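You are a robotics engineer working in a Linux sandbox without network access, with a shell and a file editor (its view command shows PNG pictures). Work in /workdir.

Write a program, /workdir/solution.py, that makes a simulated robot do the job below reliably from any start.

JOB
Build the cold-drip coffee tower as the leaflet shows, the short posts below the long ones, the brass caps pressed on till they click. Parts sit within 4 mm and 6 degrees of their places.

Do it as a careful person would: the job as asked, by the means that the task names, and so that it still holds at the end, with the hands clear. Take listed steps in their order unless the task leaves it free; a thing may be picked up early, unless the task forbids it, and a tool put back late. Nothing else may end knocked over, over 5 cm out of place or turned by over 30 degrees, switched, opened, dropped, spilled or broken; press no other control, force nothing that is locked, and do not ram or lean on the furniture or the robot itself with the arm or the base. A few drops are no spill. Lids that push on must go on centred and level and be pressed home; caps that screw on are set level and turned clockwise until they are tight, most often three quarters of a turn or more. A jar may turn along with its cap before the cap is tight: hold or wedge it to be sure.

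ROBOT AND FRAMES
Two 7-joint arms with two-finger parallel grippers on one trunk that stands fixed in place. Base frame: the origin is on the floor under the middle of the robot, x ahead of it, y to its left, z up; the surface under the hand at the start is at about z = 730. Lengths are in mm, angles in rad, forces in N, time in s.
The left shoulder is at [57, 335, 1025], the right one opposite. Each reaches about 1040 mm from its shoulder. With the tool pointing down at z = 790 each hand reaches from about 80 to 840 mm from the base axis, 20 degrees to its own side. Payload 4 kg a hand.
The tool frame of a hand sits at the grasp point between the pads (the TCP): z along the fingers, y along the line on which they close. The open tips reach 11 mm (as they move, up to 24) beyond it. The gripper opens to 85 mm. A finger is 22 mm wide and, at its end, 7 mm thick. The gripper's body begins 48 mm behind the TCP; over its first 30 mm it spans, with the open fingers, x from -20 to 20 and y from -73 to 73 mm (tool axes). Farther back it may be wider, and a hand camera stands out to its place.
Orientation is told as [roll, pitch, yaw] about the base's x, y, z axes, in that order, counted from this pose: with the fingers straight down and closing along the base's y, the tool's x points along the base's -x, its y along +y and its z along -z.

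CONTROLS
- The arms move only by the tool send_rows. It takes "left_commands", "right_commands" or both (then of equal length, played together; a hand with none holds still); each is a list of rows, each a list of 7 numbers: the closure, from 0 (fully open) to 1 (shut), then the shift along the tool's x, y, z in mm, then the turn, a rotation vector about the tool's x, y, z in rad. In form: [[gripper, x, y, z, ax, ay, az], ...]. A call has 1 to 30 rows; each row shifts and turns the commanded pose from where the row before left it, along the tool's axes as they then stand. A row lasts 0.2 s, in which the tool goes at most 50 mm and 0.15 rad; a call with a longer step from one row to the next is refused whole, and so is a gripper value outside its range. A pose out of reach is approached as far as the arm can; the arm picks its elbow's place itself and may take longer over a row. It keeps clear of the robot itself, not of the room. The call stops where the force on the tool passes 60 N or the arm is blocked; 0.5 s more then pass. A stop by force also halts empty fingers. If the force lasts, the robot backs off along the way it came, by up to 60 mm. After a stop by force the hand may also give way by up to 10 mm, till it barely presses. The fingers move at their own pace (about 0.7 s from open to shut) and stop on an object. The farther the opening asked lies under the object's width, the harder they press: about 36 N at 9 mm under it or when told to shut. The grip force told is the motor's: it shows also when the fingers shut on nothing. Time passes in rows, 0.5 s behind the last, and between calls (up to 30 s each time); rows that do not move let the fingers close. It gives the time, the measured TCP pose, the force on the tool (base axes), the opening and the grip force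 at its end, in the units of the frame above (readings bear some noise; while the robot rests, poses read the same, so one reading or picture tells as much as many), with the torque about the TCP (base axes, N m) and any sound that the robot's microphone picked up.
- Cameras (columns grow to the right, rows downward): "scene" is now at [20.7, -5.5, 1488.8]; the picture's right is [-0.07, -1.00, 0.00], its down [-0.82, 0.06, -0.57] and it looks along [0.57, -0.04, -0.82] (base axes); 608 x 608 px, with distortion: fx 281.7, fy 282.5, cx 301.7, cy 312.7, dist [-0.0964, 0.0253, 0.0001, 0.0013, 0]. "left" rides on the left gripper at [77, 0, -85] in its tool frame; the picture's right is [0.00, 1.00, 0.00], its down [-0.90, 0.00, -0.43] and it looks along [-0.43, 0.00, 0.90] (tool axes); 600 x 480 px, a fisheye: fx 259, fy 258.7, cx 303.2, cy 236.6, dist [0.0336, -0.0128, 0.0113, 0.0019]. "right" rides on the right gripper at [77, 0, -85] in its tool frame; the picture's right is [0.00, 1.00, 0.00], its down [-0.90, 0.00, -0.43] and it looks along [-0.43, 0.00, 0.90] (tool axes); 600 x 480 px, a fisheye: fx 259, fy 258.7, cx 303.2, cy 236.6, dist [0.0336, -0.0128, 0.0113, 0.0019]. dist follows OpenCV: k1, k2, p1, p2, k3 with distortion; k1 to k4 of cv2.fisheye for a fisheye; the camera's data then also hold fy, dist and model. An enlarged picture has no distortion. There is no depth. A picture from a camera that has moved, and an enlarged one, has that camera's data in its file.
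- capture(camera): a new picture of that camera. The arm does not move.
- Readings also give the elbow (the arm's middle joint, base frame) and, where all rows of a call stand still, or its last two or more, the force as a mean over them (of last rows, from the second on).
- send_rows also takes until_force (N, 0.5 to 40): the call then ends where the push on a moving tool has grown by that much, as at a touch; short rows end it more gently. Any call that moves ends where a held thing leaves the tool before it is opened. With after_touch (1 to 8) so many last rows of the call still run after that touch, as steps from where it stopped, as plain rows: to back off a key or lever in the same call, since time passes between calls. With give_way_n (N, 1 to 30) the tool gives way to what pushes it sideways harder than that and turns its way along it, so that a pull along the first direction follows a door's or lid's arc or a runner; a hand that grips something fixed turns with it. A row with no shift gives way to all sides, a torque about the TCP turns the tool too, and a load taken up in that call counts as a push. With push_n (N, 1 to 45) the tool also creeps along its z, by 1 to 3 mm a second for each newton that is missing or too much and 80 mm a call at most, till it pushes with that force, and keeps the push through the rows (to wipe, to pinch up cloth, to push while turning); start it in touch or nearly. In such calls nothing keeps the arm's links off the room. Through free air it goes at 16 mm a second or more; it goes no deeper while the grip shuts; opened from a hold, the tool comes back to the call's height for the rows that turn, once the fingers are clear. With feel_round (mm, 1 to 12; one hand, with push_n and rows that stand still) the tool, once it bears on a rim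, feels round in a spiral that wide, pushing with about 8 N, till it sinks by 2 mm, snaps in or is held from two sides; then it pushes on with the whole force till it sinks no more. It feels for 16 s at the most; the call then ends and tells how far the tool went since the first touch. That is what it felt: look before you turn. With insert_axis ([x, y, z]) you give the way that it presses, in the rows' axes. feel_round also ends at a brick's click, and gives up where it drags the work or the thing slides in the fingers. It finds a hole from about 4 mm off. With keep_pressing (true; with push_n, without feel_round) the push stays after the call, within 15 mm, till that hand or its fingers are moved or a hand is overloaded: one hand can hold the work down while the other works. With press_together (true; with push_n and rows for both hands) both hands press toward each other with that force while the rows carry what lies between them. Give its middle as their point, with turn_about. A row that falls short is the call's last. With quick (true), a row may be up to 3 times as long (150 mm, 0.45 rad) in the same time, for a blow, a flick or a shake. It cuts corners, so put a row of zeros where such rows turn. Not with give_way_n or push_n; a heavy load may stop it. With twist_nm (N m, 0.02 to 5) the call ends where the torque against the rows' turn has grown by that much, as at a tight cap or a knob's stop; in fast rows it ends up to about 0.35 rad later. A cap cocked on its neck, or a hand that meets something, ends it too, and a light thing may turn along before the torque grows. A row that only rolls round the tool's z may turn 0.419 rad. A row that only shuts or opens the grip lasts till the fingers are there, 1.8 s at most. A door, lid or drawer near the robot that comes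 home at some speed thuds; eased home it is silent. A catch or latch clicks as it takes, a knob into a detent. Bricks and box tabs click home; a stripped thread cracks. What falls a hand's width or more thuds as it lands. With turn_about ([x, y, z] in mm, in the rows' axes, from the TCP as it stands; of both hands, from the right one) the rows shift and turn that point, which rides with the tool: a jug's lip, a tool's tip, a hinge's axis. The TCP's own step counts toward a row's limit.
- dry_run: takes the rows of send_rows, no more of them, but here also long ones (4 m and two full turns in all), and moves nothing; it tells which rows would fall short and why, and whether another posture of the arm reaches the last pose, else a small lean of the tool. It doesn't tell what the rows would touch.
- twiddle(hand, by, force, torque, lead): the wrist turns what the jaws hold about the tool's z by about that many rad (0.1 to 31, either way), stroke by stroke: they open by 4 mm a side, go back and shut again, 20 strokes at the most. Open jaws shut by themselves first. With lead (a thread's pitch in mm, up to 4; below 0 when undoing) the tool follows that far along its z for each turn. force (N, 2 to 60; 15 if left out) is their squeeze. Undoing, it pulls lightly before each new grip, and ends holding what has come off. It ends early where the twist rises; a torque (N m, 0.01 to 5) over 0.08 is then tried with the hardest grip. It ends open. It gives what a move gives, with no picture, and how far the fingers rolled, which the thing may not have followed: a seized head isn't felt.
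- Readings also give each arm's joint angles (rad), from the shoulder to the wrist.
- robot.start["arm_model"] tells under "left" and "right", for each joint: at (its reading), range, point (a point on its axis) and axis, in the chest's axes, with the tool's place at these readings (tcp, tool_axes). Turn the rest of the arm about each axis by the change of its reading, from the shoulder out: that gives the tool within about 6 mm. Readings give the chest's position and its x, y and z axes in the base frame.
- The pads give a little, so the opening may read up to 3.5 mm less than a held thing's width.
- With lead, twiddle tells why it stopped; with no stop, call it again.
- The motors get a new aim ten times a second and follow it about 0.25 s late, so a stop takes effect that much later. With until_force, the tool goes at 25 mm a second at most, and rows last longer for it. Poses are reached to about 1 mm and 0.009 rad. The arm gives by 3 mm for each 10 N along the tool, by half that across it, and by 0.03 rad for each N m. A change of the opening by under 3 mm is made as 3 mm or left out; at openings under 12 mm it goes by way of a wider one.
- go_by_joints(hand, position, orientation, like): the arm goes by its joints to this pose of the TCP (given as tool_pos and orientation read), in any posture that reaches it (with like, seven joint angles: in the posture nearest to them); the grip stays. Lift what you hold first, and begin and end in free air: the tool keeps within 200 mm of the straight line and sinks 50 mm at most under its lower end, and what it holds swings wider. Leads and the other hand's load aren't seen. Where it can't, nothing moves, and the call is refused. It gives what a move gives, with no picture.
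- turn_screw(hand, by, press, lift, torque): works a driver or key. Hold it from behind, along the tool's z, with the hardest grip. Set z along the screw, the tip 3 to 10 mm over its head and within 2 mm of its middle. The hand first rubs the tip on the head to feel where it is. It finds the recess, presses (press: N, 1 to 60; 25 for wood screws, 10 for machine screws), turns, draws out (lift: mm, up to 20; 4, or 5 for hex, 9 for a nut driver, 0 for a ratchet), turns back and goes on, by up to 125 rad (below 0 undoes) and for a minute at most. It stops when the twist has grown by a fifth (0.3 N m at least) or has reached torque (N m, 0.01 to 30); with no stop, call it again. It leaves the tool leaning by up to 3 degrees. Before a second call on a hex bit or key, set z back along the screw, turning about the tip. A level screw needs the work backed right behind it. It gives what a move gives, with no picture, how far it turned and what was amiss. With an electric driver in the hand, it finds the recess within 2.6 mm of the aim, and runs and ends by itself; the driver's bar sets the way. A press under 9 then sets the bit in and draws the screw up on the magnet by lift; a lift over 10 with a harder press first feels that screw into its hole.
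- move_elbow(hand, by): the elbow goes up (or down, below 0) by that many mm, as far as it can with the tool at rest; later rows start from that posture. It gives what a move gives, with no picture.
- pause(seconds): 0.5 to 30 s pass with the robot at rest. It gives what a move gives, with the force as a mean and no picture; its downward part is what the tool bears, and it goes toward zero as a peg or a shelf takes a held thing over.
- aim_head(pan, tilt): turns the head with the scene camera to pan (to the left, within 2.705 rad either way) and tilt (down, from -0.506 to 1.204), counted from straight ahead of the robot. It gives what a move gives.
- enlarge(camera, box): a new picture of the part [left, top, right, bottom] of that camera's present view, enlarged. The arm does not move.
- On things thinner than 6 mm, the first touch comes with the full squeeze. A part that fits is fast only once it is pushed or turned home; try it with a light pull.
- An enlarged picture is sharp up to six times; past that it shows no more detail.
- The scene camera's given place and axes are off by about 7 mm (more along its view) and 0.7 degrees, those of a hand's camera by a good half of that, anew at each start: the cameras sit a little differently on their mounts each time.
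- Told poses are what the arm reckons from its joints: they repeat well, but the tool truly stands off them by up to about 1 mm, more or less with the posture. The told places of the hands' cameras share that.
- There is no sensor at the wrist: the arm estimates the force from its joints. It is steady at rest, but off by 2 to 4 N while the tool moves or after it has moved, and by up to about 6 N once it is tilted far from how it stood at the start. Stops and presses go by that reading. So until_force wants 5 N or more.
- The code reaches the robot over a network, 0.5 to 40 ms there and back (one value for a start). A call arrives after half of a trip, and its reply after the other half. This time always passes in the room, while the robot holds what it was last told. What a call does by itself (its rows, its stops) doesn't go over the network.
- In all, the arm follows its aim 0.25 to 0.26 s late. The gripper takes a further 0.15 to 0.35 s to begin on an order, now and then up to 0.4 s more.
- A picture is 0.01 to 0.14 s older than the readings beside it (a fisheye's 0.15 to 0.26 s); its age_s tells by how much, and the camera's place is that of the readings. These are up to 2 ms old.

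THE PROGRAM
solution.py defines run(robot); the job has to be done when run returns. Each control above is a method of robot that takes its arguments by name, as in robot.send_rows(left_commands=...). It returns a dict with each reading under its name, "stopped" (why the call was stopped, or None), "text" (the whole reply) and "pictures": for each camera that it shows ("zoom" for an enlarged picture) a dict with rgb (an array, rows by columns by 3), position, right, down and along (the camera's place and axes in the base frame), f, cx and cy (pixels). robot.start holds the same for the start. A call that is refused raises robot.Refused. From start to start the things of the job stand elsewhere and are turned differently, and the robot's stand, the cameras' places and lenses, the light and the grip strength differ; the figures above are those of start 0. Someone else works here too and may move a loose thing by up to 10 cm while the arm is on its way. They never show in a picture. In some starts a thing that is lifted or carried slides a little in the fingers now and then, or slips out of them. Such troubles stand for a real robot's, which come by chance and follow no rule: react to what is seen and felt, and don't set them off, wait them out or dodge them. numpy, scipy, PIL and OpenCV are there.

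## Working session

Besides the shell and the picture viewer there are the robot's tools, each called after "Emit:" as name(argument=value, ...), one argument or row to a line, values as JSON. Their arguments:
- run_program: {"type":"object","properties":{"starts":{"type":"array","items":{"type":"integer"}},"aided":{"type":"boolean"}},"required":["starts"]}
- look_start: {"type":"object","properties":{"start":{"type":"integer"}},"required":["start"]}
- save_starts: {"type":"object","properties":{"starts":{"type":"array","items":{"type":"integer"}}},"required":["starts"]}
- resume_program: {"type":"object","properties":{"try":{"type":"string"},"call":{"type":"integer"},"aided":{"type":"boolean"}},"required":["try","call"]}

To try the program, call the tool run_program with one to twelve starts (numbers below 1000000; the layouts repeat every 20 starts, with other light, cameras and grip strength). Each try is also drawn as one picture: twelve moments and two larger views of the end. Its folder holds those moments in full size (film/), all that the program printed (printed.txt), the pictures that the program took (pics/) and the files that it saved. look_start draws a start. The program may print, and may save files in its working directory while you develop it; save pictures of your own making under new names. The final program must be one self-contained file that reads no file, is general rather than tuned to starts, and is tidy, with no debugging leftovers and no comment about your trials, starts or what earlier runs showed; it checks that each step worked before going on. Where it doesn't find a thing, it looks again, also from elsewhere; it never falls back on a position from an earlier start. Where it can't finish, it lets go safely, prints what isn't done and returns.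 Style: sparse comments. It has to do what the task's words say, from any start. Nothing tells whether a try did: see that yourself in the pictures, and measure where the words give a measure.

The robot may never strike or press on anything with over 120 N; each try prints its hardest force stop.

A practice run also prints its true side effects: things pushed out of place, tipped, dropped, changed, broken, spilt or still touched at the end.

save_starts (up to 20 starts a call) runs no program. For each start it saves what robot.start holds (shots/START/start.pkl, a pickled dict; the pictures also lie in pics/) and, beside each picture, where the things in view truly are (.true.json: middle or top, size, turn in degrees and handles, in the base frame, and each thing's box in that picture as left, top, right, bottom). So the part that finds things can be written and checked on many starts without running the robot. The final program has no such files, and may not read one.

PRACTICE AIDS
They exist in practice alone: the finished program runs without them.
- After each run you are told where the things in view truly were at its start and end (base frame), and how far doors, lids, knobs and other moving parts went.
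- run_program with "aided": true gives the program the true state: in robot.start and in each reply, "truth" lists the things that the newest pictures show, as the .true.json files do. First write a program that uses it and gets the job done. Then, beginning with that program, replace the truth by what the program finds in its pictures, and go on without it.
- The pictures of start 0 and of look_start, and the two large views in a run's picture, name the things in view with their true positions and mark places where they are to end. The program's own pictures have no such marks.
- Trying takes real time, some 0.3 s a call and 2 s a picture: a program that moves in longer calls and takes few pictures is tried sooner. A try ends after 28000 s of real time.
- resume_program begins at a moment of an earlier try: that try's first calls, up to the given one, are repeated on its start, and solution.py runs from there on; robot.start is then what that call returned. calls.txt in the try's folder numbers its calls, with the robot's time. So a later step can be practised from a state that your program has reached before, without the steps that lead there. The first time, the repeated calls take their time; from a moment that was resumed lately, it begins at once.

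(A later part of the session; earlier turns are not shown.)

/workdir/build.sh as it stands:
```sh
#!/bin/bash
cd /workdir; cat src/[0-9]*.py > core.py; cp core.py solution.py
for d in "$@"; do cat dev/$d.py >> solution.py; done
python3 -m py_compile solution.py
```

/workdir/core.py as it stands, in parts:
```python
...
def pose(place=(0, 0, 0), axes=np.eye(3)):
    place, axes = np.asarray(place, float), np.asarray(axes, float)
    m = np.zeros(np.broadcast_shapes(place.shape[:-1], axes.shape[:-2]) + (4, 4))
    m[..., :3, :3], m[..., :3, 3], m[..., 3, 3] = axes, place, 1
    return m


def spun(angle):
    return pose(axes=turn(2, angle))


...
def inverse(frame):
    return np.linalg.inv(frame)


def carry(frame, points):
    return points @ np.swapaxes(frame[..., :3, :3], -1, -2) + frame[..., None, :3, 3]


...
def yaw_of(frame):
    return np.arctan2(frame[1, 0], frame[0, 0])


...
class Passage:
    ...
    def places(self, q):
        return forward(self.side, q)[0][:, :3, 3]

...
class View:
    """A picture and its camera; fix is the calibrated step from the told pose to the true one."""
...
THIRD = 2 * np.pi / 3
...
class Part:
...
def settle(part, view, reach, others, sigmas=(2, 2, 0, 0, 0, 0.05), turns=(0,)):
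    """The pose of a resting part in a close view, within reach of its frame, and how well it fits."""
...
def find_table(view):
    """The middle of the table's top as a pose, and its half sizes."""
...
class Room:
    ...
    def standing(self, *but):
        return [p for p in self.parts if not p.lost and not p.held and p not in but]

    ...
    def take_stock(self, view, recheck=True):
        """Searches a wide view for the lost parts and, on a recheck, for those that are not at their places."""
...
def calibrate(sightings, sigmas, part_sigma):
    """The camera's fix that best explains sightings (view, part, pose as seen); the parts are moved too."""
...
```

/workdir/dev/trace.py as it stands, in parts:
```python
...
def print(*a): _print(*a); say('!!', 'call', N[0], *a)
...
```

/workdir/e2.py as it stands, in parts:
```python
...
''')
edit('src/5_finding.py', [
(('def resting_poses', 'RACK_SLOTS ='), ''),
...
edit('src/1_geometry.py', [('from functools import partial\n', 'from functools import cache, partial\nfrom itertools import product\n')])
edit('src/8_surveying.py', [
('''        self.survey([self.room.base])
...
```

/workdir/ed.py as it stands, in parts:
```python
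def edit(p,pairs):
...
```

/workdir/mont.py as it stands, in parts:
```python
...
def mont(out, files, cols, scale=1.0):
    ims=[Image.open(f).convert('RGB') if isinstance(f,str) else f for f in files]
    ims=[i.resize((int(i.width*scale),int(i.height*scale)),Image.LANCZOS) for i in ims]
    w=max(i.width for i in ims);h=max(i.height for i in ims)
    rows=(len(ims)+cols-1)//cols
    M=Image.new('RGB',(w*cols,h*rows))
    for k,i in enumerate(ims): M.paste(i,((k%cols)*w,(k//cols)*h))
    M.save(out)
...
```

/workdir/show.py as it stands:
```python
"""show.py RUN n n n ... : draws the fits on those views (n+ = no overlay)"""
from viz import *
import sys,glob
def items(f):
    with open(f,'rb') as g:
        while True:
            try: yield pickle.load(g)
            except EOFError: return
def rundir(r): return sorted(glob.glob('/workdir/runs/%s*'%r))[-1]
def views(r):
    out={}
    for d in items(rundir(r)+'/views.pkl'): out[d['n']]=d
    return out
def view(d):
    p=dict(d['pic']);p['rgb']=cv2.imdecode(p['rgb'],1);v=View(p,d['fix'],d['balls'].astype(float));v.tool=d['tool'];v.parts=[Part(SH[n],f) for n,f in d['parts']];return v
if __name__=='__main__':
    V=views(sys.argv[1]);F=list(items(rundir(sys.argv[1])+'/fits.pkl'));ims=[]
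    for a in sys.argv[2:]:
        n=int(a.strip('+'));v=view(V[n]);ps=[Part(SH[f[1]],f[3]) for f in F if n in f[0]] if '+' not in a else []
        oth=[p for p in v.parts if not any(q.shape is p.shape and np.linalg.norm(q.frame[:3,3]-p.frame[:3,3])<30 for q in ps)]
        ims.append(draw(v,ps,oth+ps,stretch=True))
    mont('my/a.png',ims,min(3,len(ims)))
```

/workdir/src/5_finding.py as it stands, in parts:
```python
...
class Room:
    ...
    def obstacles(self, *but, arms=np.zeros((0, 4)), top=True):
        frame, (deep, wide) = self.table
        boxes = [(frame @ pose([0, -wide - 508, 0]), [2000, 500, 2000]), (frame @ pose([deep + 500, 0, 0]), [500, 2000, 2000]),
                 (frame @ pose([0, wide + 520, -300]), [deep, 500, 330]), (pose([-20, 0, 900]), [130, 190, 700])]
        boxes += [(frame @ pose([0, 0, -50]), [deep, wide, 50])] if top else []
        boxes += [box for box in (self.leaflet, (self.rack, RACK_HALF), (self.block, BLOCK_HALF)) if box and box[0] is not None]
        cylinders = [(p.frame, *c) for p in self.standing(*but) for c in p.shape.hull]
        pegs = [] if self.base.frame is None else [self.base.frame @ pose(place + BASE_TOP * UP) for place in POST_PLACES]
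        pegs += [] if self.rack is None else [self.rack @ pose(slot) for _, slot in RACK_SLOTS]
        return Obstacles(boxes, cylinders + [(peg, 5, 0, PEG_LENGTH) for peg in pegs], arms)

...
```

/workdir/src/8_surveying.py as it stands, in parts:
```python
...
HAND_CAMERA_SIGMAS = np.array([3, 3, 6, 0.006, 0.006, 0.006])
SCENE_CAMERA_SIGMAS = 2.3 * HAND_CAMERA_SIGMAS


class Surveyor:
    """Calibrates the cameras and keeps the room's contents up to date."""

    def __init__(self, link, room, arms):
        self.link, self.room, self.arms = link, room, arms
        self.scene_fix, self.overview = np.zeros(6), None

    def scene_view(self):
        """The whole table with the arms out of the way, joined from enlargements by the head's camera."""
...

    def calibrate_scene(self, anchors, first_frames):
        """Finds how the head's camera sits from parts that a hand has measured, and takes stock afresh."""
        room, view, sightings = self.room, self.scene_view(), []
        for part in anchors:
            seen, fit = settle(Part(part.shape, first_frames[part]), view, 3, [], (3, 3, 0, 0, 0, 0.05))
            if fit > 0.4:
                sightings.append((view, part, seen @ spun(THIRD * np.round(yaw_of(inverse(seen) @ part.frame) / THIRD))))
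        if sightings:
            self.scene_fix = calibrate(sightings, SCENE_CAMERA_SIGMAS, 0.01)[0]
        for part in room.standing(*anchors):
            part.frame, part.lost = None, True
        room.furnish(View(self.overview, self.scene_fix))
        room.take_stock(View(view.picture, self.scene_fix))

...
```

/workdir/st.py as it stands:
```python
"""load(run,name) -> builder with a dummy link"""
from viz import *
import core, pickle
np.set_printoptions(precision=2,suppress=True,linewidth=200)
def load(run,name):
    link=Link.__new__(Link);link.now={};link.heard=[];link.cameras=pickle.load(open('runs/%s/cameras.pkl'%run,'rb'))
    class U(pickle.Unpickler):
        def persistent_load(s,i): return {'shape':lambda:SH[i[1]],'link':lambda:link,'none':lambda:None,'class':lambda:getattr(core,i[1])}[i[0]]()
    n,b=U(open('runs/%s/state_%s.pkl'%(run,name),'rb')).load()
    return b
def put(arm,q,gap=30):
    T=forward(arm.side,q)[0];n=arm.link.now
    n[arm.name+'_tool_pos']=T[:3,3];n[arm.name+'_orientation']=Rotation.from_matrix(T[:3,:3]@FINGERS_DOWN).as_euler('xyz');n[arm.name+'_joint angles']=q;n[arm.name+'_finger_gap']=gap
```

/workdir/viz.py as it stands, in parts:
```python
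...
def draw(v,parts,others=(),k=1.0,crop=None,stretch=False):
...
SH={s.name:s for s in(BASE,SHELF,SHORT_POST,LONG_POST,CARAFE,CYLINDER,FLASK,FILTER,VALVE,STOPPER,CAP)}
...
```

```bash
cd /workdir && cat > t35.py <<'EOF'
from st import *
from show import view
import sys
np.set_printoptions(precision=1)
data=pickle.load(open('my/scenes.pkl','rb'))
d,anc,truth=data['022_start57']
print([(o['name'],o['centre']) for o in truth if o['name'] in('tower base','round shelf')])
v=view(d);pic=v.picture;A=[Part(SH[n],f) for n,f,_ in anc];fix=np.zeros(6)
print([p.frame[:3,3] for p in A]);print(pic['position'],pic['f'])
start={p:a[2] for p,a in zip(A,anc)}
ims=[]
for it in range(6):
    v=View(pic,fix);S=[];fits=[];seens=[]
    for p in A:
        seen,fit=settle(Part(p.shape,start[p] if it==0 else p.frame),v,5,[],(3,3,6,0,0,0.05) )
        fits.append(fit);S.append((v,p,seen@spun(THIRD*np.round(yaw_of(inverse(seen)@p.frame)/THIRD))));seens.append(Part(p.shape,seen));print('   ',seen[:3,3]-p.frame[:3,3],np.degrees(yaw_of(inverse(S[-1][2])@p.frame)),round(fit,2))
    if it in(0,5): ims.append(draw(v,seens,stretch=True))
    fix,_,err=calibrate(S,np.array([7,7,20,.012,.012,.012]),0.01);print(fix[:3],np.degrees(fix[3:]),err)
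mont('my/a.png',ims,1)
EOF
python3 t35.py; grep CAL runs/022_start57/log.txt; head -30 runs/022_start57/log.txt | cut -c1-220
```

```text
[('tower base', [623.0, -33.0, 749.0]), ('round shelf', [628.0, 167.0, 736.0]), ('round shelf', [627.0, -237.0, 736.0])]
[array([621.8, -31.9, 730. ]), array([ 626.7, -236.4,  730. ]), array([626.4, 168. , 730. ])]
[  23.4    0.  1491.9] 1323.4125
    [ 2.5  4.3 29.1] -0.6370759217449726 0.78
    [ 4.7  2.4 27.5] 0.6144590370497626 0.85
    [13.   4.2 19.8] 5.256102651507195 0.49
[16.6 17.2 17.6] [-0.2 -0.8 -0.2] 0.5992721423686604
    [-13.3   1.1  12.6] -0.5092938926879572 0.92
    [-5.7  1.2  5.4] -0.3515442603094978 0.94
    [-16.2   0.4  15.4] -0.5369034938756888 0.74
[ 0.9  9.6 31.4] [-0.5  0.2  0.1] 0.21976309775516345
    [-1.5 -0.1  1.6] -0.05927206611582121 0.92
    [-0.1  0.2  0.3] -0.2212385570134848 0.95
    [-2.2 -0.9  2.8] 0.1912417384947332 0.73
[-1.6  5.7 31.1] [-0.8  0.4  0.1] 0.10639631168692083
    [-0.5  0.1  0.4] -0.006903138516079656 0.91
    [0. 0. 0.] -0.26456969745620246 0.95
    [-0.6 -0.4  1. ] 0.14638531546988198 0.74
[-1.3  3.8 30.6] [-0.9  0.4  0.1] 0.0841115175150825
    [-0.5  0.1  0.4] -0.09173488943413338 0.92
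    [ 0.2 -0.1 -0.1] -0.29703097276259244 0.94
    [-0.5 -0.2  0.7] 0.1896276909767819 0.74
[-1.1  2.7 30.4] [-1.   0.4  0.1] 0.07655832786077393
    [-0.3  0.1  0.2] -0.12024535787958932 0.92
    [ 0.4 -0.1 -0.4] -0.3219401193969602 0.94
    [-0.1 -0.1  0.2] -0.23166308329132249 0.76
[-1.2  2.2 30.3] [-1.   0.4  0.1] 0.08359256044186851
CAL [ 1.1 -0.5 -4.2] [-0.3  0.2  0.1] err 0.16 12 [('tower base', array([621.8, -31.9]), 0.1), ('round shelf', array([ 626.7, -236.4]), 22.0), ('round shelf', array([626.4, 168. ]), 2.2)]
CAL [ 5.4 54.3 20.3] [ 1.9 -0.2 -0.2] err 1.55 3 [('tower base', array([621.8, -31.9]), 0.1), ('round shelf', array([ 626.7, -236.4]), 22.0), ('round shelf', array([626.4, 168. ]), 2.2)]
CAL [-1.5  1.9 -4.6] [ 0.   0.3 -0.1] err 0.18 12 [('tower base', array([621.9, -32.5]), -0.0), ('round shelf', array([ 626.5, -237.4]), 21.8), ('round shelf', array([626.9, 166.9]), 2.3)]
  #1 t5 l joints at [ 701.5  459.  1305.8] F [-0.  1.  4.] gap 85.2 g0  
  #2 t9 r joints at [ 713.2 -296.  1306.3] F [ 2. -2. -2.] gap 85.2 g0  
  SCENE 12
  STOCK 37s ['brass cap LOST']
  #13 t31 l joints at [550.8  32.7 966.1] F [0. 1. 2.] gap 85.2 g0  
    locate 14 tower base [624.6 -30.8 725.8] moved [-28.5  -0.4  -4.2] rot [-0.  -0.3 -2.1] 0.97 ERR [  1.5   2.2 -11.2] tilt 0/0
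    locate 15 round shelf [ 629.8 -235.6  726.2] moved [-25.9   6.8  -3.8] rot [-0.  -0.4  1.7] 0.96 ERR [ 2.8  1.4 -3.8] tilt 0/0
    locate 16 round shelf [629.1 169.2 725.8] moved [-26.6 -11.1  -4.2] rot [ 0.1 -0.3 -2.3] 0.97 ERR [ 1.   2.1 -4.2] tilt 0/0
  #17 t39 l joints at [587.3  -6.6 892.2] F [ 1. -0.  0.] gap 85.2 g0  
    settle 18 tower base [623.5 -30.8 725.8] moved [-1.1  0.  -4.2] rot [-0.  -0.3 -0. ] 0.96 ERR [  0.4   2.2 -11.2] tilt 0/0
    settle 19 round shelf [627.9 169.  726.1] moved [-1.2 -0.1 -3.9] rot [ 0.1 -0.4 -0. ] 0.96 ERR [-0.2  2.  -3.9] tilt 0/0
  #20 t46 l joints at [587.1  -6.5 913.2] F [ 1. -1. -0.] gap 85.2 g0  
    settle 21 tower base [620.8 -32.2 725.2] moved [-3.7 -1.4 -4.8] rot [0.5 0.2 0. ] 0.94 ERR [ -2.1   0.7 -11.8] tilt 0/1
    settle 22 round shelf [ 626.2 -236.6  724. ] moved [-3.6 -1.1 -6. ] rot [ 0.2 -0.  -0.1] 0.96 ERR [-0.8  0.3 -6. ] tilt 0/0
  #23 t58 l joints at [587.4  -6.5 913.2] F [ 0. -0.  0.] gap 85.2 g0  
    settle 24 tower base [624.8 -33.3 726.6] moved [ 0.2 -2.4 -3.4] rot [-0.5  0.2 -0.2] 0.95 ERR [  1.8  -0.2 -10.4] tilt 0/1
    settle 25 round shelf [628.5 165.  726.8] moved [-0.6 -4.2 -3.2] rot [-0.8 -0.1  0.3] 0.92 ERR [ 0.5 -2.  -3.2] tilt 0/1
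  #26 t64 l joints at [589.3  53.3 889.5] F [2. 1. 1.] gap 85.2 g0  
    settle 27 tower base [624.6 -32.7 726.2] moved [ 0.  -1.8 -3.8] rot [-0.2 -0.1  0. ] 0.97 ERR [  1.5   0.4 -10.8] tilt 0/0
    settle 28 round shelf [ 629.9 -236.9  727.9] moved [ 0.1 -1.4 -2.1] rot [-0.4 -0.3 -0.3] 0.97 ERR [ 2.9  0.1 -2.1] tilt 0/0
    settle 29 round shelf [628.8 167.4 724.9] moved [-0.2 -1.8 -5.1] rot [0.1 0.1 0.5] 0.77 ERR [ 0.8  0.4 -5.1] tilt 0/0
CAL [ 1.1 -0.5 -4.2] [-0.3  0.2  0.1] err 0.16 12 [('tower base', array([621.8, -31.9]), 0.1), ('round shelf', array([ 626.7, -236.4]), 22.0), ('round shelf', array([626.4, 168. ]), 2.2)]
  #30 t71 l joints at [ 701.6  459.  1306.2] F [-2.  1.  3.] gap 85.2 g0  
  SCENE 40
    settle 40 tower base [652.1 -31.  730. ] moved [-1.  -0.6  0. ] rot [0. 0. 0.] 0.56 ERR [29.1  2.  -7. ] tilt 0/0
    settle 40 round shelf [ 655.2 -246.7  730. ] moved [-0.5 -4.3  0. ] rot [ 0.   0.  -1.3] 0.55 ERR [28.2 -9.7  0. ] tilt 0/0
    settle 40 round shelf [656.9 179.3 730. ] moved [ 1.2 -0.9  0. ] rot [0.  0.  0.8] 0.48 ERR [28.9 12.3  0. ] tilt 0/0
CAL [ 5.4 54.3 20.3] [ 1.9 -0.2 -0.2] err 1.55 3 [('tower base', array([621.8, -31.9]), 0.1), ('round shelf', array([ 626.7, -236.4]), 22.0), ('round shelf', array([626.4, 168. ]), 2.2)]
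  STOCK 16s ['brass cap LOST']
  #41 t90 r joints at [516.1 -88.8 966.2] F [ 3. -0. -2.] gap 85.2 g0  
```

```bash
cd /workdir && for r in runs/01[789]* runs/02*; do echo -n "$r:$(ls $r/pics 2>/dev/null | wc -l) "; done; ls runs/022_start57/pics | head -8; cat t19.py; ls shots | head -30; ls shots/0 shots/0/pics
```

```text
runs/017_start28:0 runs/017_start29:0 runs/017_start30:0 runs/017_start31:0 runs/018_start32:978 runs/018_start33:1578 runs/018_start34:1002 runs/018_start36:1216 runs/019_start37:570 runs/019_start38:356 runs/019_start39:350 runs/019_start40:384 runs/020_start41:560 runs/020_start42:534 runs/020_start43:698 runs/020_start44:642 runs/021_start45:312 runs/021_start46:654 runs/021_start47:486 runs/021_start48:454 runs/021_start49:666 runs/021_start50:558 runs/021_start51:480 runs/021_start52:572 runs/022_start53:478 runs/022_start54:534 runs/022_start55:760 runs/022_start56:594 runs/022_start57:418 runs/022_start58:344 runs/022_start59:896 runs/022_start60:508 runs/023_start57:16 000_left.json
000_left.png
000_right.json
000_right.png
000_scene.json
000_scene.png
005_scene.json
005_scene.png
from st import *
import json,glob
from PIL import Image
def pic(run,name):
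    d=json.load(open('runs/%s/pics/%s.json'%(run,name)));d['rgb']=np.array(Image.open('runs/%s/pics/%s.png'%(run,name)).convert('RGB'))
    return {k:(np.array(v) if isinstance(v,list) else v) for k,v in d.items()}
if __name__=='__main__':
    run='019_start37'
    b=load('017_start28','13');room=b.room
    room.furnish(View(pic(run,'623_scene'),np.zeros(6)));print(room.table,room.leaflet)
    v=View(stitch([pic(run,'%d_zoom'%k) for k in range(624,632)]),np.zeros(6))
    room.put(room.base,pose([623,-32,730],turn(2,0.)))
    for p in room.parts:
        if not p.built and p is not room.base: p.lost=True;p.frame=None
    room.take_stock(v)
    for p in room.standing(): print(p.shape.name,p.middle,p.frame[:3,2],p.built)
    cap=[p for p in room.standing() if p.shape is CAP and not p.built][0]
    for a in b.arms: put(a,a.rest)
    for s in spare_seats(room,cap): print('spare',s.frame[:3,3],s.frame[:3,2],len(plans_for(b.arms,cap,s)))
    for g in GRIPS[CAP]+TURNING_GRIPS[CAP]:
      for lean in g.leans:
        for spin in (np.pi,0):
            on=spun(SPINS)@g.tool(lean,spin);tools=cap.frame@on
            print(lean,spin,'table',clears_table(tools,g).nonzero()[0],[np.isfinite(taking(a,cap,g,on)[0]).nonzero()[0] for a in b.arms])
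    mid=cap.middle
    for yaw in range(-90,91,15):
        cap.frame=pose(mid*[1,1,0]+730*UP)@spun(np.radians(yaw))@resting_poses(CAP)[-1]
        print(yaw,cap.frame[:3,2],[len(plans_for(b.arms,cap,s)) for s in [b.seat_for(13)]+spare_seats(room,cap)],
          [(lean,int(spin),a.name[0]) for g in GRIPS[CAP]+TURNING_GRIPS[CAP] for lean in g.leans for spin in (np.pi,0) for a in b.arms if np.isfinite(taking(a,cap,g,spun(SPINS)@g.tool(lean,spin))[0]).any()])
    print([r[:3,2] for r in resting_poses(CAP)])
0
1
10
11
12
13
14
15
16
17
18
19
2
3
4
5
6
7
8
9
shots/0:
pics
start.pkl

shots/0/pics:
000_left.json
000_left.png
000_left.true.json
000_right.json
000_right.png
000_right.true.json
000_scene.json
000_scene.png
000_scene.true.json
```

```bash
cd /workdir && python3 - <<'EOF'
from ed import edit
edit('src/8_surveying.py',[
("SCENE_CAMERA_SIGMAS = 2.3 * HAND_CAMERA_SIGMAS","SCENE_CAMERA_SIGMAS = np.array([7, 7, 20, 0.012, 0.012, 0.012])"),
(("    def calibrate_scene(self, anchors, first_frames):","        for part in room.standing(*anchors):"),
'''    def calibrate_scene(self, anchors, first_frames):
        """Finds how the head's camera sits from parts that a hand has measured, and takes stock afresh."""
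        room, picture = self.room, self.scene_view().picture
        self.scene_fix = align(picture, self.scene_fix, anchors, first_frames)
'''),
("        room.take_stock(View(view.picture, self.scene_fix))","        room.take_stock(View(picture, self.scene_fix))"),
("class Surveyor:",'''def align(picture, fix, anchors, guesses):
    """The fix of the head's camera that brings measured parts, which it shows near the guesses, onto their places."""
    for _ in range(5):
        view, sightings = View(picture, fix), []
        for part in anchors:
            seen, fit = settle(Part(part.shape, guesses[part]), view, 5, [], (3, 3, 6, 0, 0, 0.05))
            if fit > 0.5:
                sightings.append((view, part, seen @ spun(THIRD * np.round(yaw_of(inverse(seen) @ part.frame) / THIRD))))
        if not sightings:
            break
        fix, _, error = calibrate(sightings, SCENE_CAMERA_SIGMAS, 0.01)
        guesses = {part: part.frame for part in anchors}
        if error < 0.12 and len(sightings) == len(anchors):
            break
    return fix


class Surveyor:'''),
])
EOF
cat ed.py; sed -n 1,30p src/8_surveying.py; grep -n -A10 "def calibrate_scene" src/8_surveying.py; ./build.sh
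cat > t34.py <<'EOF'
from st import *
from show import view
from t19 import pic as getpic
import sys,glob,time
np.set_printoptions(precision=1)
data=pickle.load(open('my/scenes.pkl','rb'));out={}
for run,(d,anc,truth) in data.items():
    v=view(d);pic=v.picture;A=[Part(SH[n],f) for n,f,_ in anc];t=time.time()
    fix=align(pic,np.zeros(6),A,{p:a[2] for p,a in zip(A,anc)});t=time.time()-t
    sc=sorted(glob.glob('runs/%s/pics/*_scene.png'%run))
    s=''
    if len(sc)>2:
        o=getpic(run,sc[2].split('/')[-1][:-4]);out[run]=(o,fix)
        F,h=find_table(View(o,fix));s='mid %s yaw %.1f half %s right edge %s'%(F[:2,3].round(),np.degrees(yaw_of(F)),h.round(),carry(F,np.array([[-h[0],-h[1],0],[h[0],-h[1],0]]))[:,:2].round().ravel())
    print(run,fix[:3],np.degrees(fix[3:]),'%.0fs'%t,s,flush=True)
pickle.dump(out,open('my/overviews.pkl','wb'))
EOF
time python3 t34.py
```

```text
def edit(p,pairs):
    s=open(p).read()
    for a,b in pairs:
        if isinstance(a,tuple):
            i=s.index(a[0]);j=s.index(a[1],i) if a[1] else len(s);s=s[:i]+b+s[j:]
        else:
            assert a in s,(p,a);s=s.replace(a,b)
    open(p,'w').write(s)
# ---------------------------------------------------------------- surveying

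# The views of the base that calibrate a hand's camera: change of heading, lean, spin, distance.
CALIBRATION_VIEWS = [(0, 0.55, 1, 230), (0, 0.35, 1, 130), (0, 0.3, 0.5, 150), (0, 0.3, 1.5, 150), (-0.6, 0.65, 1, 150)]
HAND_CAMERA_SIGMAS = np.array([3, 3, 6, 0.006, 0.006, 0.006])
SCENE_CAMERA_SIGMAS = np.array([7, 7, 20, 0.012, 0.012, 0.012])


def align(picture, fix, anchors, guesses):
    """The fix of the head's camera that brings measured parts, which it shows near the guesses, onto their places."""
    for _ in range(5):
        view, sightings = View(picture, fix), []
        for part in anchors:
            seen, fit = settle(Part(part.shape, guesses[part]), view, 5, [], (3, 3, 6, 0, 0, 0.05))
            if fit > 0.5:
                sightings.append((view, part, seen @ spun(THIRD * np.round(yaw_of(inverse(seen) @ part.frame) / THIRD))))
        if not sightings:
            break
        fix, _, error = calibrate(sightings, SCENE_CAMERA_SIGMAS, 0.01)
        guesses = {part: part.frame for part in anchors}
        if error < 0.12 and len(sightings) == len(anchors):
            break
    return fix


class Surveyor:
    """Calibrates the cameras and keeps the room's contents up to date."""

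    def __init__(self, link, room, arms):
        self.link, self.room, self.arms = link, room, arms
89:    def calibrate_scene(self, anchors, first_frames):
90-        """Finds how the head's camera sits from parts that a hand has measured, and takes stock afresh."""
91-        room, picture = self.room, self.scene_view().picture
92-        self.scene_fix = align(picture, self.scene_fix, anchors, first_frames)
93-        for part in room.standing(*anchors):
94-            part.frame, part.lost = None, True
95-        room.furnish(View(self.overview, self.scene_fix))
96-        room.take_stock(View(picture, self.scene_fix))
97-
98-    def get_ready(self):
99-        left, right = self.arms
017_start28 [ 1.2  0.  10.3] [-0.  -0.6 -0.2] 4s 
017_start29 [ 4.6 -3.7 -1.5] [-0.2  0.7 -0.3] 6s 
017_start30 [-4.9 -1.2  7.4] [0.1 0.6 0.5] 3s 
017_start31 [-4.1 -0.2 10.6] [ 0.2 -0.9 -0.1] 5s 
018_start32 [-6.3  2.7 -3.4] [-0.1 -0.2  0.7] 7s mid [724.   6.] yaw 0.0 half [362. 480.] right edge [ 362. -474. 1086. -474.]
018_start33 [ 2.2 -2.5 -0.5] [0.2 0.4 0.1] 3s mid [772.   6.] yaw 0.0 half [366. 480.] right edge [ 407. -474. 1138. -474.]
018_start34 [ 3.9 -1.2 -3.3] [-0.1  0.3  0.2] 3s mid [772.   8.] yaw 0.5 half [363. 480.] right edge [ 414. -475. 1139. -468.]
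018_start36 [ 2.4 -0.4  4.9] [-0.3 -0.8 -0.8] 3s mid [726.   8.] yaw 0.0 half [364. 478.] right edge [ 362. -470. 1090. -470.]
020_start41 [ 3.8  5.3 -5.2] [-1.  -0.5 -0.2] 7s mid [724. -42.] yaw 0.0 half [366. 480.] right edge [ 358. -522. 1090. -522.]
020_start42 [ 1.  -4.3 -2.8] [-0.1  0.1 -1.2] 6s mid [774. -44.] yaw 0.0 half [364. 478.] right edge [ 410. -522. 1138. -522.]
020_start43 [  1.4   0.8 -15.4] [-0.1 -0.2 -0.2] 3s mid [722.   8.] yaw 0.0 half [364. 478.] right edge [ 358. -470. 1086. -470.]
020_start44 [1.1 0.3 3.3] [-0.7 -0.3 -0.6] 6s mid [774. -44.] yaw 0.0 half [364. 478.] right edge [ 409. -522. 1138. -522.]
021_start45 [ 1.9 -1.8  0.4] [-0.  -0.6  0.6] 8s mid [625.   8.] yaw 0.4 half [362. 480.] right edge [ 266. -474.  991. -469.]
021_start46 [-2.3 -4.7 -1. ] [-0.6 -0.1  0.1] 6s mid [826.   6.] yaw 0.0 half [368. 480.] right edge [ 458. -474. 1194. -474.]
021_start47 [  3.3   4.7 -24.2] [-0.  -0.2 -0. ] 3s mid [724.   4.] yaw 0.0 half [362. 478.] right edge [ 362. -474. 1086. -474.]
021_start48 [-10.4  -7.8  -3.2] [ 0.4 -0.7  0.6] 8s mid [624.   6.] yaw 0.0 half [362. 480.] right edge [ 262. -474.  986. -474.]
021_start49 [-1.7 -3.3  5.8] [ 0.3 -0.5 -0.3] 3s mid [823. -44.] yaw 0.0 half [367. 478.] right edge [ 456. -522. 1190. -522.]
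021_start50 [-0.5 -0.2 -2.9] [-0.2  0.2  0.5] 4s mid [726. -94.] yaw 0.0 half [364. 480.] right edge [ 362. -574. 1090. -574.]
021_start51 [-2.3 -0.5 10.2] [-0.1  0.6 -0.3] 6s mid [822.   6.] yaw 1.0 half [365. 479.] right edge [ 465. -479. 1195. -466.]
021_start52 [ -9.6  -1.5 -13.9] [ 0.2 -0.5 -0.4] 3s mid [723.   8.] yaw 0.4 half [362. 479.] right edge [ 364. -474. 1088. -469.]
022_start53 [ -5.9  -6.  -10.9] [-0.3  0.9  0.4] 6s mid [774.   8.] yaw 0.0 half [364. 478.] right edge [ 410. -470. 1138. -470.]
022_start54 [-4.4 -0.3 14.8] [0.7 0.7 0.1] 6s mid [772.   8.] yaw 0.0 half [362. 478.] right edge [ 410. -470. 1134. -470.]
022_start55 [ 3.2  3.4 -9.2] [-0.   0.4  0.9] 3s mid [824.   6.] yaw 0.0 half [366. 480.] right edge [ 458. -474. 1190. -474.]
022_start56 [  4.  -1. -10.] [-0.1  0.1 -0.8] 7s mid [722.   4.] yaw 0.0 half [364. 478.] right edge [ 358. -474. 1086. -474.]
022_start57 [-1.4  3.9 30.6] [-0.9  0.4  0.1] 14s mid [722.   8.] yaw 0.4 half [363. 479.] right edge [ 362. -474. 1089. -468.]
022_start58 [-0.9  3.1  4.9] [-0.2 -0.1  0.1] 4s mid [674. -94.] yaw 0.4 half [362. 477.] right edge [ 314. -574. 1039. -569.]
022_start59 [ 4.  -0.9 -9.1] [ 0.  -0.1  0.4] 3s mid [726.   8.] yaw 0.0 half [364. 478.] right edge [ 362. -470. 1090. -470.]
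022_start60 [ -3.3   1.3 -10.9] [-0.3  0.8 -0.2] 6s mid [774. -46.] yaw 0.0 half [364. 480.] right edge [ 410. -526. 1138. -526.]
real	2m33.686s
user	2m24.106s
sys	0m8.331s
```

```bash
cd /workdir && python3 - <<'EOF'
from ed import edit
edit('src/5_finding.py',[
("""        boxes = [(frame @ pose([0, -wide - 508, 0]), [2000, 500, 2000]), (frame @ pose([deep + 500, 0, 0]), [500, 2000, 2000]),
""","""        wall = frame @ pose([0, -wide - 508, 0])
        boxes = [(wall, [2000, 500, 2000]), (wall @ spun(-0.012), [2000, 500, 2000]),
                 (frame @ pose([deep + 500, 0, 0]), [500, 2000, 2000]),
"""),
])
EOF
grep -n -A10 "def obstacles" src/5_finding.py; ./build.sh; cp -r src old/src7
```

```text
198:    def obstacles(self, *but, arms=np.zeros((0, 4)), top=True):
199-        frame, (deep, wide) = self.table
200-        wall = frame @ pose([0, -wide - 508, 0])
201-        boxes = [(wall, [2000, 500, 2000]), (wall @ spun(-0.012), [2000, 500, 2000]),
202-                 (frame @ pose([deep + 500, 0, 0]), [500, 2000, 2000]),
203-                 (frame @ pose([0, wide + 520, -300]), [deep, 500, 330]), (pose([-20, 0, 900]), [130, 190, 700])]
204-        boxes += [(frame @ pose([0, 0, -50]), [deep, wide, 50])] if top else []
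205-        boxes += [box for box in (self.leaflet, (self.rack, RACK_HALF), (self.block, BLOCK_HALF)) if box and box[0] is not None]
206-        cylinders = [(p.frame, *c) for p in self.standing(*but) for c in p.shape.hull]
207-        pegs = [] if self.base.frame is None else [self.base.frame @ pose(place + BASE_TOP * UP) for place in POST_PLACES]
208-        pegs += [] if self.rack is None else [self.rack @ pose(slot) for _, slot in RACK_SLOTS]
```

Emit:
run_program(
  starts=[61,62,63,64],
)

```text
start 61: the program ran to its end; ended at 1020 s after 493 calls; force stops 0; side effects: none; picture: runs/024_start61/film.png
truly, at the start (base frame, mm): tower base middle [581.0, -34.0, 749.0], turned -92.0 degrees; glass carafe middle [429.0, -225.0, 773.0], turned -48.0 degrees; short post middle [429.0, 241.0, 808.0], turned -85.0 degrees; short post middle [434.0, 181.0, 808.0], turned -85.0 degrees; short post middle [439.0, 121.0, 808.0], turned -85.0 degrees; round shelf middle [636.0, 167.0, 736.0], turned 2.0 degrees; long post middle [488.0, 246.0, 828.0], turned -85.0 degrees; long post middle [493.0, 186.0, 828.0], turned -85.0 degrees; long post middle [499.0, 126.0, 828.0], turned -85.0 degrees; round shelf middle [628.0, -243.0, 736.0], turned -103.0 degrees; glass cylinder middle [421.0, -54.0, 775.0], turned 85.0 degrees; coffee filter middle [474.0, -347.0, 772.0], turned 160.0 degrees; drip valve middle [541.0, -418.0, 754.0], turned -1.0 degrees; water flask middle [717.0, -418.0, 811.0], turned -91.0 degrees; flask stopper middle [428.0, -471.0, 745.0], turned 30.0 degrees; brass cap middle [489.0, 323.0, 739.0], turned -94.0 degrees
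truly, at the end (base frame, mm): tower base middle [581.0, -34.0, 749.0], turned -91.0 degrees; glass carafe middle [581.0, -34.0, 793.0], turned -92.0 degrees; short post middle [547.0, -89.0, 814.0], turned 136.0 degrees; short post middle [550.0, 22.0, 814.0], turned -150.0 degrees; short post middle [645.0, -35.0, 814.0], turned -135.0 degrees; round shelf middle [581.0, -34.0, 856.0], turned 29.0 degrees; long post middle [547.0, -89.0, 946.0], turned -109.0 degrees; long post middle [550.0, 22.0, 946.0], turned -92.0 degrees; long post middle [645.0, -35.0, 946.0], turned -74.0 degrees; round shelf middle [581.0, -34.0, 1008.0], turned 149.0 degrees; glass cylinder middle [581.0, -33.0, 895.0], turned 81.0 degrees; coffee filter middle [582.0, -33.0, 909.0], turned -111.0 degrees; drip valve middle [581.0, -34.0, 1006.0], turned 133.0 degrees; water flask middle [581.0, -34.0, 1073.0], turned 10.0 degrees; flask stopper middle [580.0, -34.0, 1135.0], turned 151.0 degrees; brass cap middle [644.0, -35.0, 1028.0], turned 89.0 degrees
The tower is built.

start 62: the program ran to its end; ended at 1428 s after 664 calls; force stops 0; side effects: none; picture: runs/024_start62/film.png
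truly, at the start (base frame, mm): tower base middle [619.0, -31.0, 749.0], turned -91.0 degrees; glass carafe middle [457.0, -30.0, 773.0], turned 141.0 degrees; short post middle [468.0, 251.0, 808.0], turned -88.0 degrees; short post middle [470.0, 191.0, 808.0], turned -88.0 degrees; short post middle [473.0, 131.0, 808.0], turned -88.0 degrees; round shelf middle [704.0, 249.0, 736.0], turned -15.0 degrees; long post middle [528.0, 253.0, 828.0], turned -88.0 degrees; long post middle [530.0, 193.0, 828.0], turned -88.0 degrees; long post middle [532.0, 133.0, 828.0], turned -88.0 degrees; round shelf middle [663.0, -244.0, 736.0], turned -105.0 degrees; glass cylinder middle [508.0, -206.0, 775.0], turned -67.0 degrees; coffee filter middle [493.0, -311.0, 772.0], turned 7.0 degrees; drip valve middle [572.0, -483.0, 754.0], turned 106.0 degrees; water flask middle [688.0, -412.0, 811.0], turned -91.0 degrees; flask stopper middle [483.0, -418.0, 745.0], turned -166.0 degrees; brass cap middle [488.0, 319.0, 739.0], turned -158.0 degrees
truly, at the end (base frame, mm): tower base middle [619.0, -31.0, 749.0], turned -91.0 degrees; glass carafe middle [620.0, -31.0, 793.0], turned 97.0 degrees; short post middle [586.0, -86.0, 814.0], turned 137.0 degrees; short post middle [588.0, 25.0, 814.0], turned -163.0 degrees; short post middle [683.0, -33.0, 814.0], turned -121.0 degrees; round shelf middle [619.0, -31.0, 856.0], turned -91.0 degrees; long post middle [586.0, -86.0, 946.0], turned -121.0 degrees; long post middle [588.0, 25.0, 946.0], turned -135.0 degrees; long post middle [683.0, -33.0, 946.0], turned -47.0 degrees; round shelf middle [619.0, -31.0, 1008.0], turned -91.0 degrees; glass cylinder middle [620.0, -31.0, 895.0], turned -96.0 degrees; coffee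 filter middle [620.0, -32.0, 909.0], turned 19.0 degrees; drip valve middle [620.0, -31.0, 1006.0], turned -121.0 degrees; water flask middle [620.0, -31.0, 1073.0], turned 16.0 degrees; flask stopper middle [620.0, -31.0, 1135.0], turned -126.0 degrees; brass cap middle [586.0, -86.0, 1028.0], turned -30.0 degrees
Trouble: the brass cap slipped out of the fingers.
Trouble: the brass cap is not where it was.
Trouble: the brass cap slipped out of the fingers.
Trouble: the flask stopper slipped out of the fingers.
The tower is built.

start 63: the program ran to its end; ended at 1166 s after 552 calls; force stops 0; side effects: none; picture: runs/024_start63/film.png
truly, at the start (base frame, mm): tower base middle [596.0, 20.0, 749.0], turned -86.0 degrees; glass carafe middle [439.0, -105.0, 773.0], turned 111.0 degrees; short post middle [424.0, 305.0, 808.0], turned -82.0 degrees; short post middle [433.0, 245.0, 808.0], turned -82.0 degrees; short post middle [442.0, 186.0, 808.0], turned -82.0 degrees; round shelf middle [668.0, 264.0, 736.0], turned -80.0 degrees; long post middle [484.0, 314.0, 828.0], turned -82.0 degrees; long post middle [492.0, 254.0, 828.0], turned -82.0 degrees; long post middle [501.0, 195.0, 828.0], turned -82.0 degrees; round shelf middle [620.0, -205.0, 736.0], turned -115.0 degrees; glass cylinder middle [451.0, -224.0, 775.0], turned -74.0 degrees; coffee filter middle [464.0, -303.0, 772.0], turned -4.0 degrees; drip valve middle [516.0, -391.0, 754.0], turned 86.0 degrees; water flask middle [683.0, -371.0, 811.0], turned -89.0 degrees; flask stopper middle [439.0, -404.0, 745.0], turned -57.0 degrees; brass cap middle [427.0, 59.0, 739.0], turned 174.0 degrees
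truly, at the end (base frame, mm): tower base middle [596.0, 20.0, 749.0], turned -86.0 degrees; glass carafe middle [596.0, 21.0, 793.0], turned 97.0 degrees; short post middle [559.0, 73.0, 814.0], turned -163.0 degrees; short post middle [568.0, -37.0, 814.0], turned 139.0 degrees; short post middle [659.0, 25.0, 814.0], turned -132.0 degrees; round shelf middle [596.0, 20.0, 856.0], turned -86.0 degrees; long post middle [559.0, 73.0, 946.0], turned -86.0 degrees; long post middle [568.0, -37.0, 946.0], turned -144.0 degrees; long post middle [659.0, 25.0, 946.0], turned -69.0 degrees; round shelf middle [596.0, 21.0, 1008.0], turned -85.0 degrees; glass cylinder middle [596.0, 21.0, 895.0], turned -100.0 degrees; coffee filter middle [597.0, 20.0, 909.0], turned 59.0 degrees; drip valve middle [596.0, 21.0, 1006.0], turned -72.0 degrees; water flask middle [595.0, 21.0, 1073.0], turned 18.0 degrees; flask stopper middle [595.0, 21.0, 1135.0], turned 70.0 degrees; brass cap middle [559.0, 73.0, 1028.0], turned 96.0 degrees
Trouble: the glass carafe is not where it was.
The tower is built.

start 64: the program ran to its end; ended at 1009 s after 518 calls; force stops 0; side effects: none; picture: runs/024_start64/film.png
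truly, at the start (base frame, mm): tower base middle [635.0, -52.0, 749.0], turned -92.0 degrees; glass carafe middle [482.0, -77.0, 773.0], turned -99.0 degrees; short post middle [487.0, 228.0, 808.0], turned -94.0 degrees; short post middle [482.0, 168.0, 808.0], turned -94.0 degrees; short post middle [478.0, 108.0, 808.0], turned -94.0 degrees; round shelf middle [738.0, 169.0, 736.0], turned -84.0 degrees; long post middle [546.0, 224.0, 828.0], turned -94.0 degrees; long post middle [542.0, 164.0, 828.0], turned -94.0 degrees; long post middle [538.0, 104.0, 828.0], turned -94.0 degrees; round shelf middle [801.0, -279.0, 736.0], turned -179.0 degrees; glass cylinder middle [538.0, -214.0, 775.0], turned 126.0 degrees; coffee filter middle [472.0, -359.0, 772.0], turned -102.0 degrees; drip valve middle [658.0, -440.0, 760.0], turned -98.0 degrees; water flask middle [731.0, -451.0, 811.0], turned -98.0 degrees; flask stopper middle [574.0, -433.0, 745.0], turned -80.0 degrees; brass cap middle [694.0, 383.0, 739.0], turned 1.0 degrees
truly, at the end (base frame, mm): tower base middle [635.0, -52.0, 749.0], turned -92.0 degrees; glass carafe middle [636.0, -52.0, 793.0], turned -130.0 degrees; short post middle [699.0, -54.0, 814.0], turned -64.0 degrees; short post middle [606.0, 5.0, 814.0], turned -105.0 degrees; short post middle [601.0, -106.0, 814.0], turned 161.0 degrees; round shelf middle [636.0, -51.0, 1008.0], turned -92.0 degrees; long post middle [700.0, -54.0, 946.0], turned -75.0 degrees; long post middle [606.0, 5.0, 946.0], turned -94.0 degrees; long post middle [602.0, -106.0, 946.0], turned -107.0 degrees; round shelf middle [636.0, -52.0, 856.0], turned 148.0 degrees; glass cylinder middle [635.0, -51.0, 895.0], turned 96.0 degrees; coffee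 filter middle [635.0, -51.0, 909.0], turned -27.0 degrees; drip valve middle [636.0, -51.0, 1006.0], turned -39.0 degrees; water flask middle [636.0, -51.0, 1073.0], turned -9.0 degrees; flask stopper middle [636.0, -50.0, 1135.0], turned 25.0 degrees; brass cap middle [700.0, -54.0, 1028.0], turned 90.0 degrees
The tower is built.
```

View /workdir/runs/024_start62/film.png

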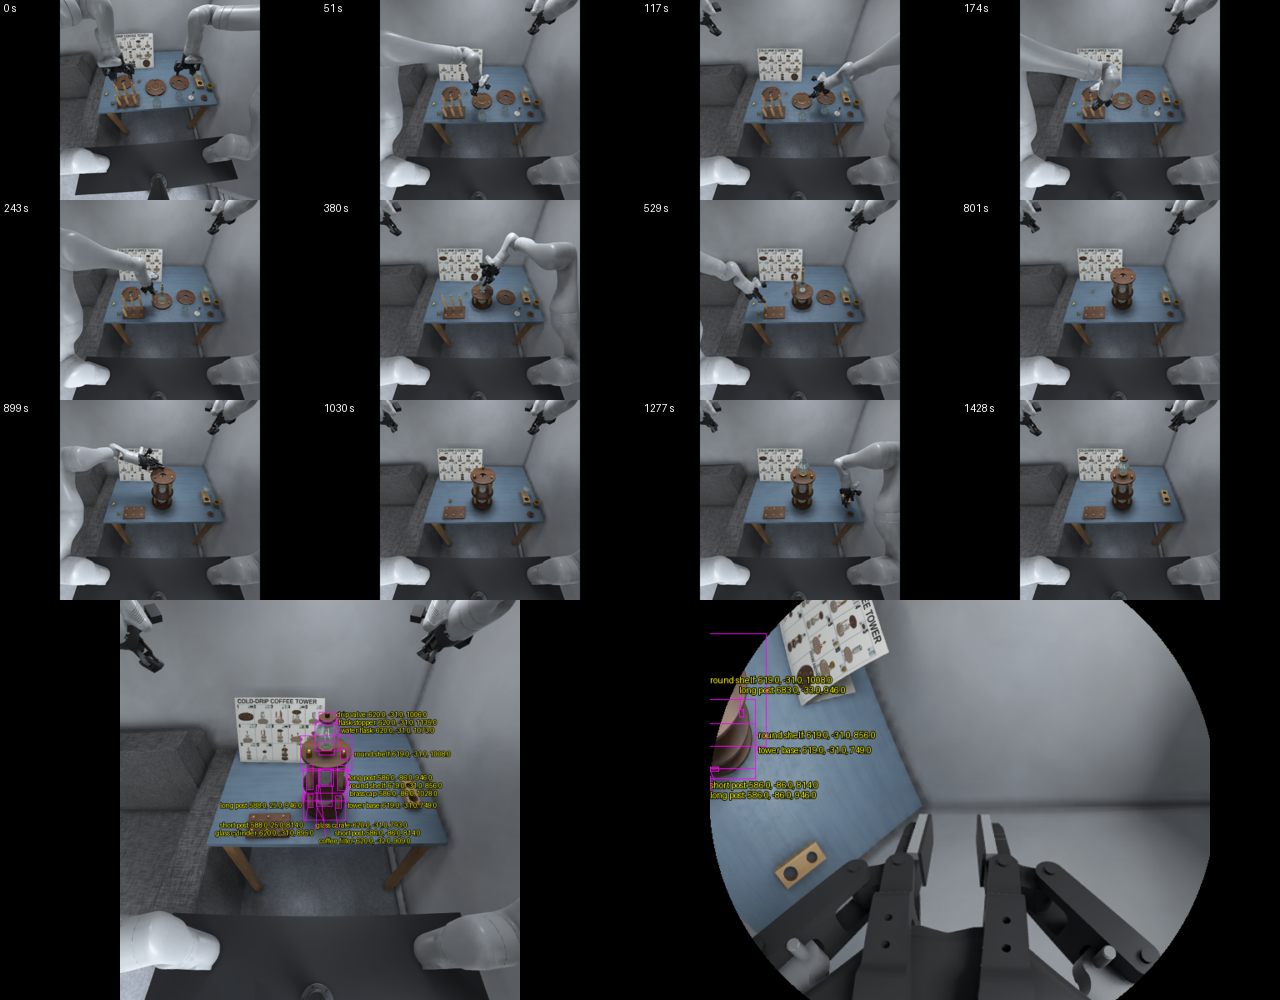

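```bash
cd /workdir; cat ev.sh; ./ev.sh 022_start59 | cut -c1-200 | tail -60
```

```text
#!/bin/bash
# ev.sh RUN... : events
for r in "$@"; do echo "== $r"; grep -E "^!!|^END|SLID|TRUE new|STOCK|Error|STOP [^t]|STOP the [^f]" runs/$r/log.txt | grep -v "STOCK .*s \[\]" | grep -v "STOCK .s \['drip valve[^,]*\]$" | sed 's/  */ /g; s/\[ /[/g; s/\. / /g; s/\.\]/]/g; s/{.*//' | cut -c1-150; done
 STOCK 1s ['drip valve [587 -380 760]', 'brass cap LOST']
 STOCK 1s ['drip valve [587 -380 760]', 'brass cap LOST']
 STOCK 1s ['drip valve [587 -380 760]', 'brass cap LOST']
 STOCK 1s ['drip valve [587 -380 760]', 'brass cap LOST']
 STOCK 1s ['drip valve [587 -380 760]', 'brass cap LOST']
!! call 857 Trouble: the brass cap is nowhere to be seen.
 STOCK 2s ['drip valve [587 -380 760]', 'brass cap LOST']
 STOCK 2s ['drip valve [587 -380 760]', 'brass cap LOST']
 STOCK 1s ['drip valve [587 -380 760]', 'brass cap LOST']
 STOCK 1s ['drip valve [587 -380 760]', 'brass cap LOST']
 STOCK 1s ['drip valve [587 -380 760]', 'brass cap LOST']
 STOCK 1s ['drip valve [587 -380 760]', 'brass cap LOST']
 STOCK 1s ['drip valve [587 -380 760]', 'brass cap LOST']
 STOCK 1s ['drip valve [587 -380 760]', 'brass cap LOST']
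 STOCK 1s ['drip valve [587 -380 760]', 'brass cap LOST']
 STOCK 1s ['drip valve [587 -380 760]', 'brass cap LOST']
 STOCK 1s ['drip valve [587 -380 760]', 'brass cap LOST']
 STOCK 1s ['drip valve [587 -380 760]', 'brass cap LOST']
!! call 948 Trouble: the brass cap is nowhere to be seen.
 STOCK 2s ['drip valve [587 -380 760]', 'brass cap LOST']
 STOCK 2s ['drip valve [587 -380 760]', 'brass cap LOST']
 STOCK 1s ['drip valve [587 -380 760]', 'brass cap LOST']
 STOCK 1s ['drip valve [587 -380 760]', 'brass cap LOST']
 STOCK 1s ['drip valve [587 -380 760]', 'brass cap LOST']
 STOCK 1s ['drip valve [587 -380 760]', 'brass cap LOST']
 STOCK 1s ['drip valve [587 -380 760]', 'brass cap LOST']
 STOCK 1s ['drip valve [587 -380 760]', 'brass cap LOST']
 STOCK 1s ['drip valve [587 -380 760]', 'brass cap LOST']
 STOCK 1s ['drip valve [587 -380 760]', 'brass cap LOST']
 STOCK 1s ['drip valve [587 -380 760]', 'brass cap LOST']
 STOCK 1s ['drip valve [587 -380 760]', 'brass cap LOST']
!! call 1041 Trouble: the brass cap is nowhere to be seen.
 STOCK 2s ['drip valve [587 -380 760]', 'brass cap LOST']
 STOCK 2s ['drip valve [587 -380 760]', 'brass cap LOST']
 STOCK 1s ['drip valve [587 -380 760]', 'brass cap LOST']
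 STOCK 1s ['drip valve [587 -380 760]', 'brass cap LOST']
 STOCK 1s ['drip valve [587 -380 760]', 'brass cap LOST']
 STOCK 1s ['drip valve [587 -380 760]', 'brass cap LOST']
 STOCK 1s ['drip valve [587 -380 760]', 'brass cap LOST']
 STOCK 1s ['drip valve [587 -380 760]', 'brass cap LOST']
 STOCK 1s ['drip valve [587 -380 760]', 'brass cap LOST']
 STOCK 1s ['drip valve [587 -380 760]', 'brass cap LOST']
 STOCK 1s ['drip valve [587 -380 760]', 'brass cap LOST']
 STOCK 1s ['drip valve [587 -380 760]', 'brass cap LOST']
!! call 1115 Trouble: the brass cap is nowhere to be seen.
 STOCK 2s ['drip valve [587 -380 760]', 'brass cap LOST']
 STOCK 2s ['drip valve [587 -380 760]', 'brass cap LOST']
 STOCK 1s ['drip valve [587 -380 760]', 'brass cap LOST']
 STOCK 1s ['drip valve [587 -380 760]', 'brass cap LOST']
 STOCK 1s ['drip valve [587 -380 760]', 'brass cap LOST']
 STOCK 1s ['drip valve [587 -380 760]', 'brass cap LOST']
 STOCK 1s ['drip valve [587 -380 760]', 'brass cap LOST']
 STOCK 1s ['drip valve [587 -380 760]', 'brass cap LOST']
 STOCK 1s ['drip valve [587 -380 760]', 'brass cap LOST']
 STOCK 1s ['drip valve [587 -380 760]', 'brass cap LOST']
 STOCK 1s ['drip valve [587 -380 760]', 'brass cap LOST']
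 STOCK 1s ['drip valve [587 -380 760]', 'brass cap LOST']
!! call 1191 Trouble: the brass cap is nowhere to be seen.
!! call 1191 Stopped: 7 attempts at a step failed Not in place: brass cap, drip valve, water flask, flask stopper
END real 4310 clock 3176.8 
```

```bash
cd /workdir && ./ev.sh 022_start59 | grep -v "STOCK .s \['drip valve" | cut -c1-200 | tail -32; grep -n "slipped" runs/022_start59/log.txt
```

```text
 TRUE new place #77 glass carafe [622 16 793] tilt 0 from nearest 187
 TRUE new place #103 short post [686 8 814] tilt 0 from nearest 322
 TRUE new place #127 short post [596 73 814] tilt 0 from nearest 111
 TRUE new place #152 short post [585 -37 814] tilt 0 from nearest 111
!! DROP 162 round shelf [740.2 -204 756.6]
!! call 167 Trouble: the round shelf slipped out of the fingers.
 STOCK 1s ['round shelf [740 -202 736]', 'drip valve [587 -380 760]']
 TRUE new place #220 round shelf [622 15 856] tilt 0 from nearest 277
 TRUE new place #244 glass cylinder [623 15 895] tilt 0 from nearest 245
 TRUE new place #249 coffee filter [523 -208 772] tilt 0 from nearest 95
!! call 251 Trouble: the coffee filter is not where it was.
 TRUE new place #285 coffee filter [623 14 909] tilt 0 from nearest 279
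 TRUE new place #309 long post [685 8 946] tilt 0 from nearest 299
 TRUE new place #333 long post [596 73 946] tilt 0 from nearest 110
 TRUE new place #357 long post [584 -37 946] tilt 0 from nearest 111
!! DROP 367 round shelf [649 286.3 783.6]
!! call 372 Trouble: the round shelf slipped out of the fingers.
 STOCK 2s ['round shelf [652 286 736]', 'drip valve [587 -380 760]']
 TRUE new place #425 round shelf [622 14 1008] tilt 0 from nearest 152
!! DROP 465 brass cap [425.6 286.2 836.9]
!! call 468 Trouble: the brass cap slipped out of the fingers.
 TRUE new place #499 brass cap [686 8 1028] tilt 0 from nearest 580
 TRUE new place #596 brass cap [596 73 1028] tilt 0 from nearest 111
!! call 674 Trouble: the brass cap is nowhere to be seen.
!! call 765 Trouble: the brass cap is nowhere to be seen.
!! call 857 Trouble: the brass cap is nowhere to be seen.
!! call 948 Trouble: the brass cap is nowhere to be seen.
!! call 1041 Trouble: the brass cap is nowhere to be seen.
!! call 1115 Trouble: the brass cap is nowhere to be seen.
!! call 1191 Trouble: the brass cap is nowhere to be seen.
!! call 1191 Stopped: 7 attempts at a step failed Not in place: brass cap, drip valve, water flask, flask stopper
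END real 4310 clock 3176.8 
181:!! call 167 Trouble: the round shelf slipped out of the fingers.
403:!! call 372 Trouble: the round shelf slipped out of the fingers.
501:!! call 468 Trouble: the brass cap slipped out of the fingers.
```

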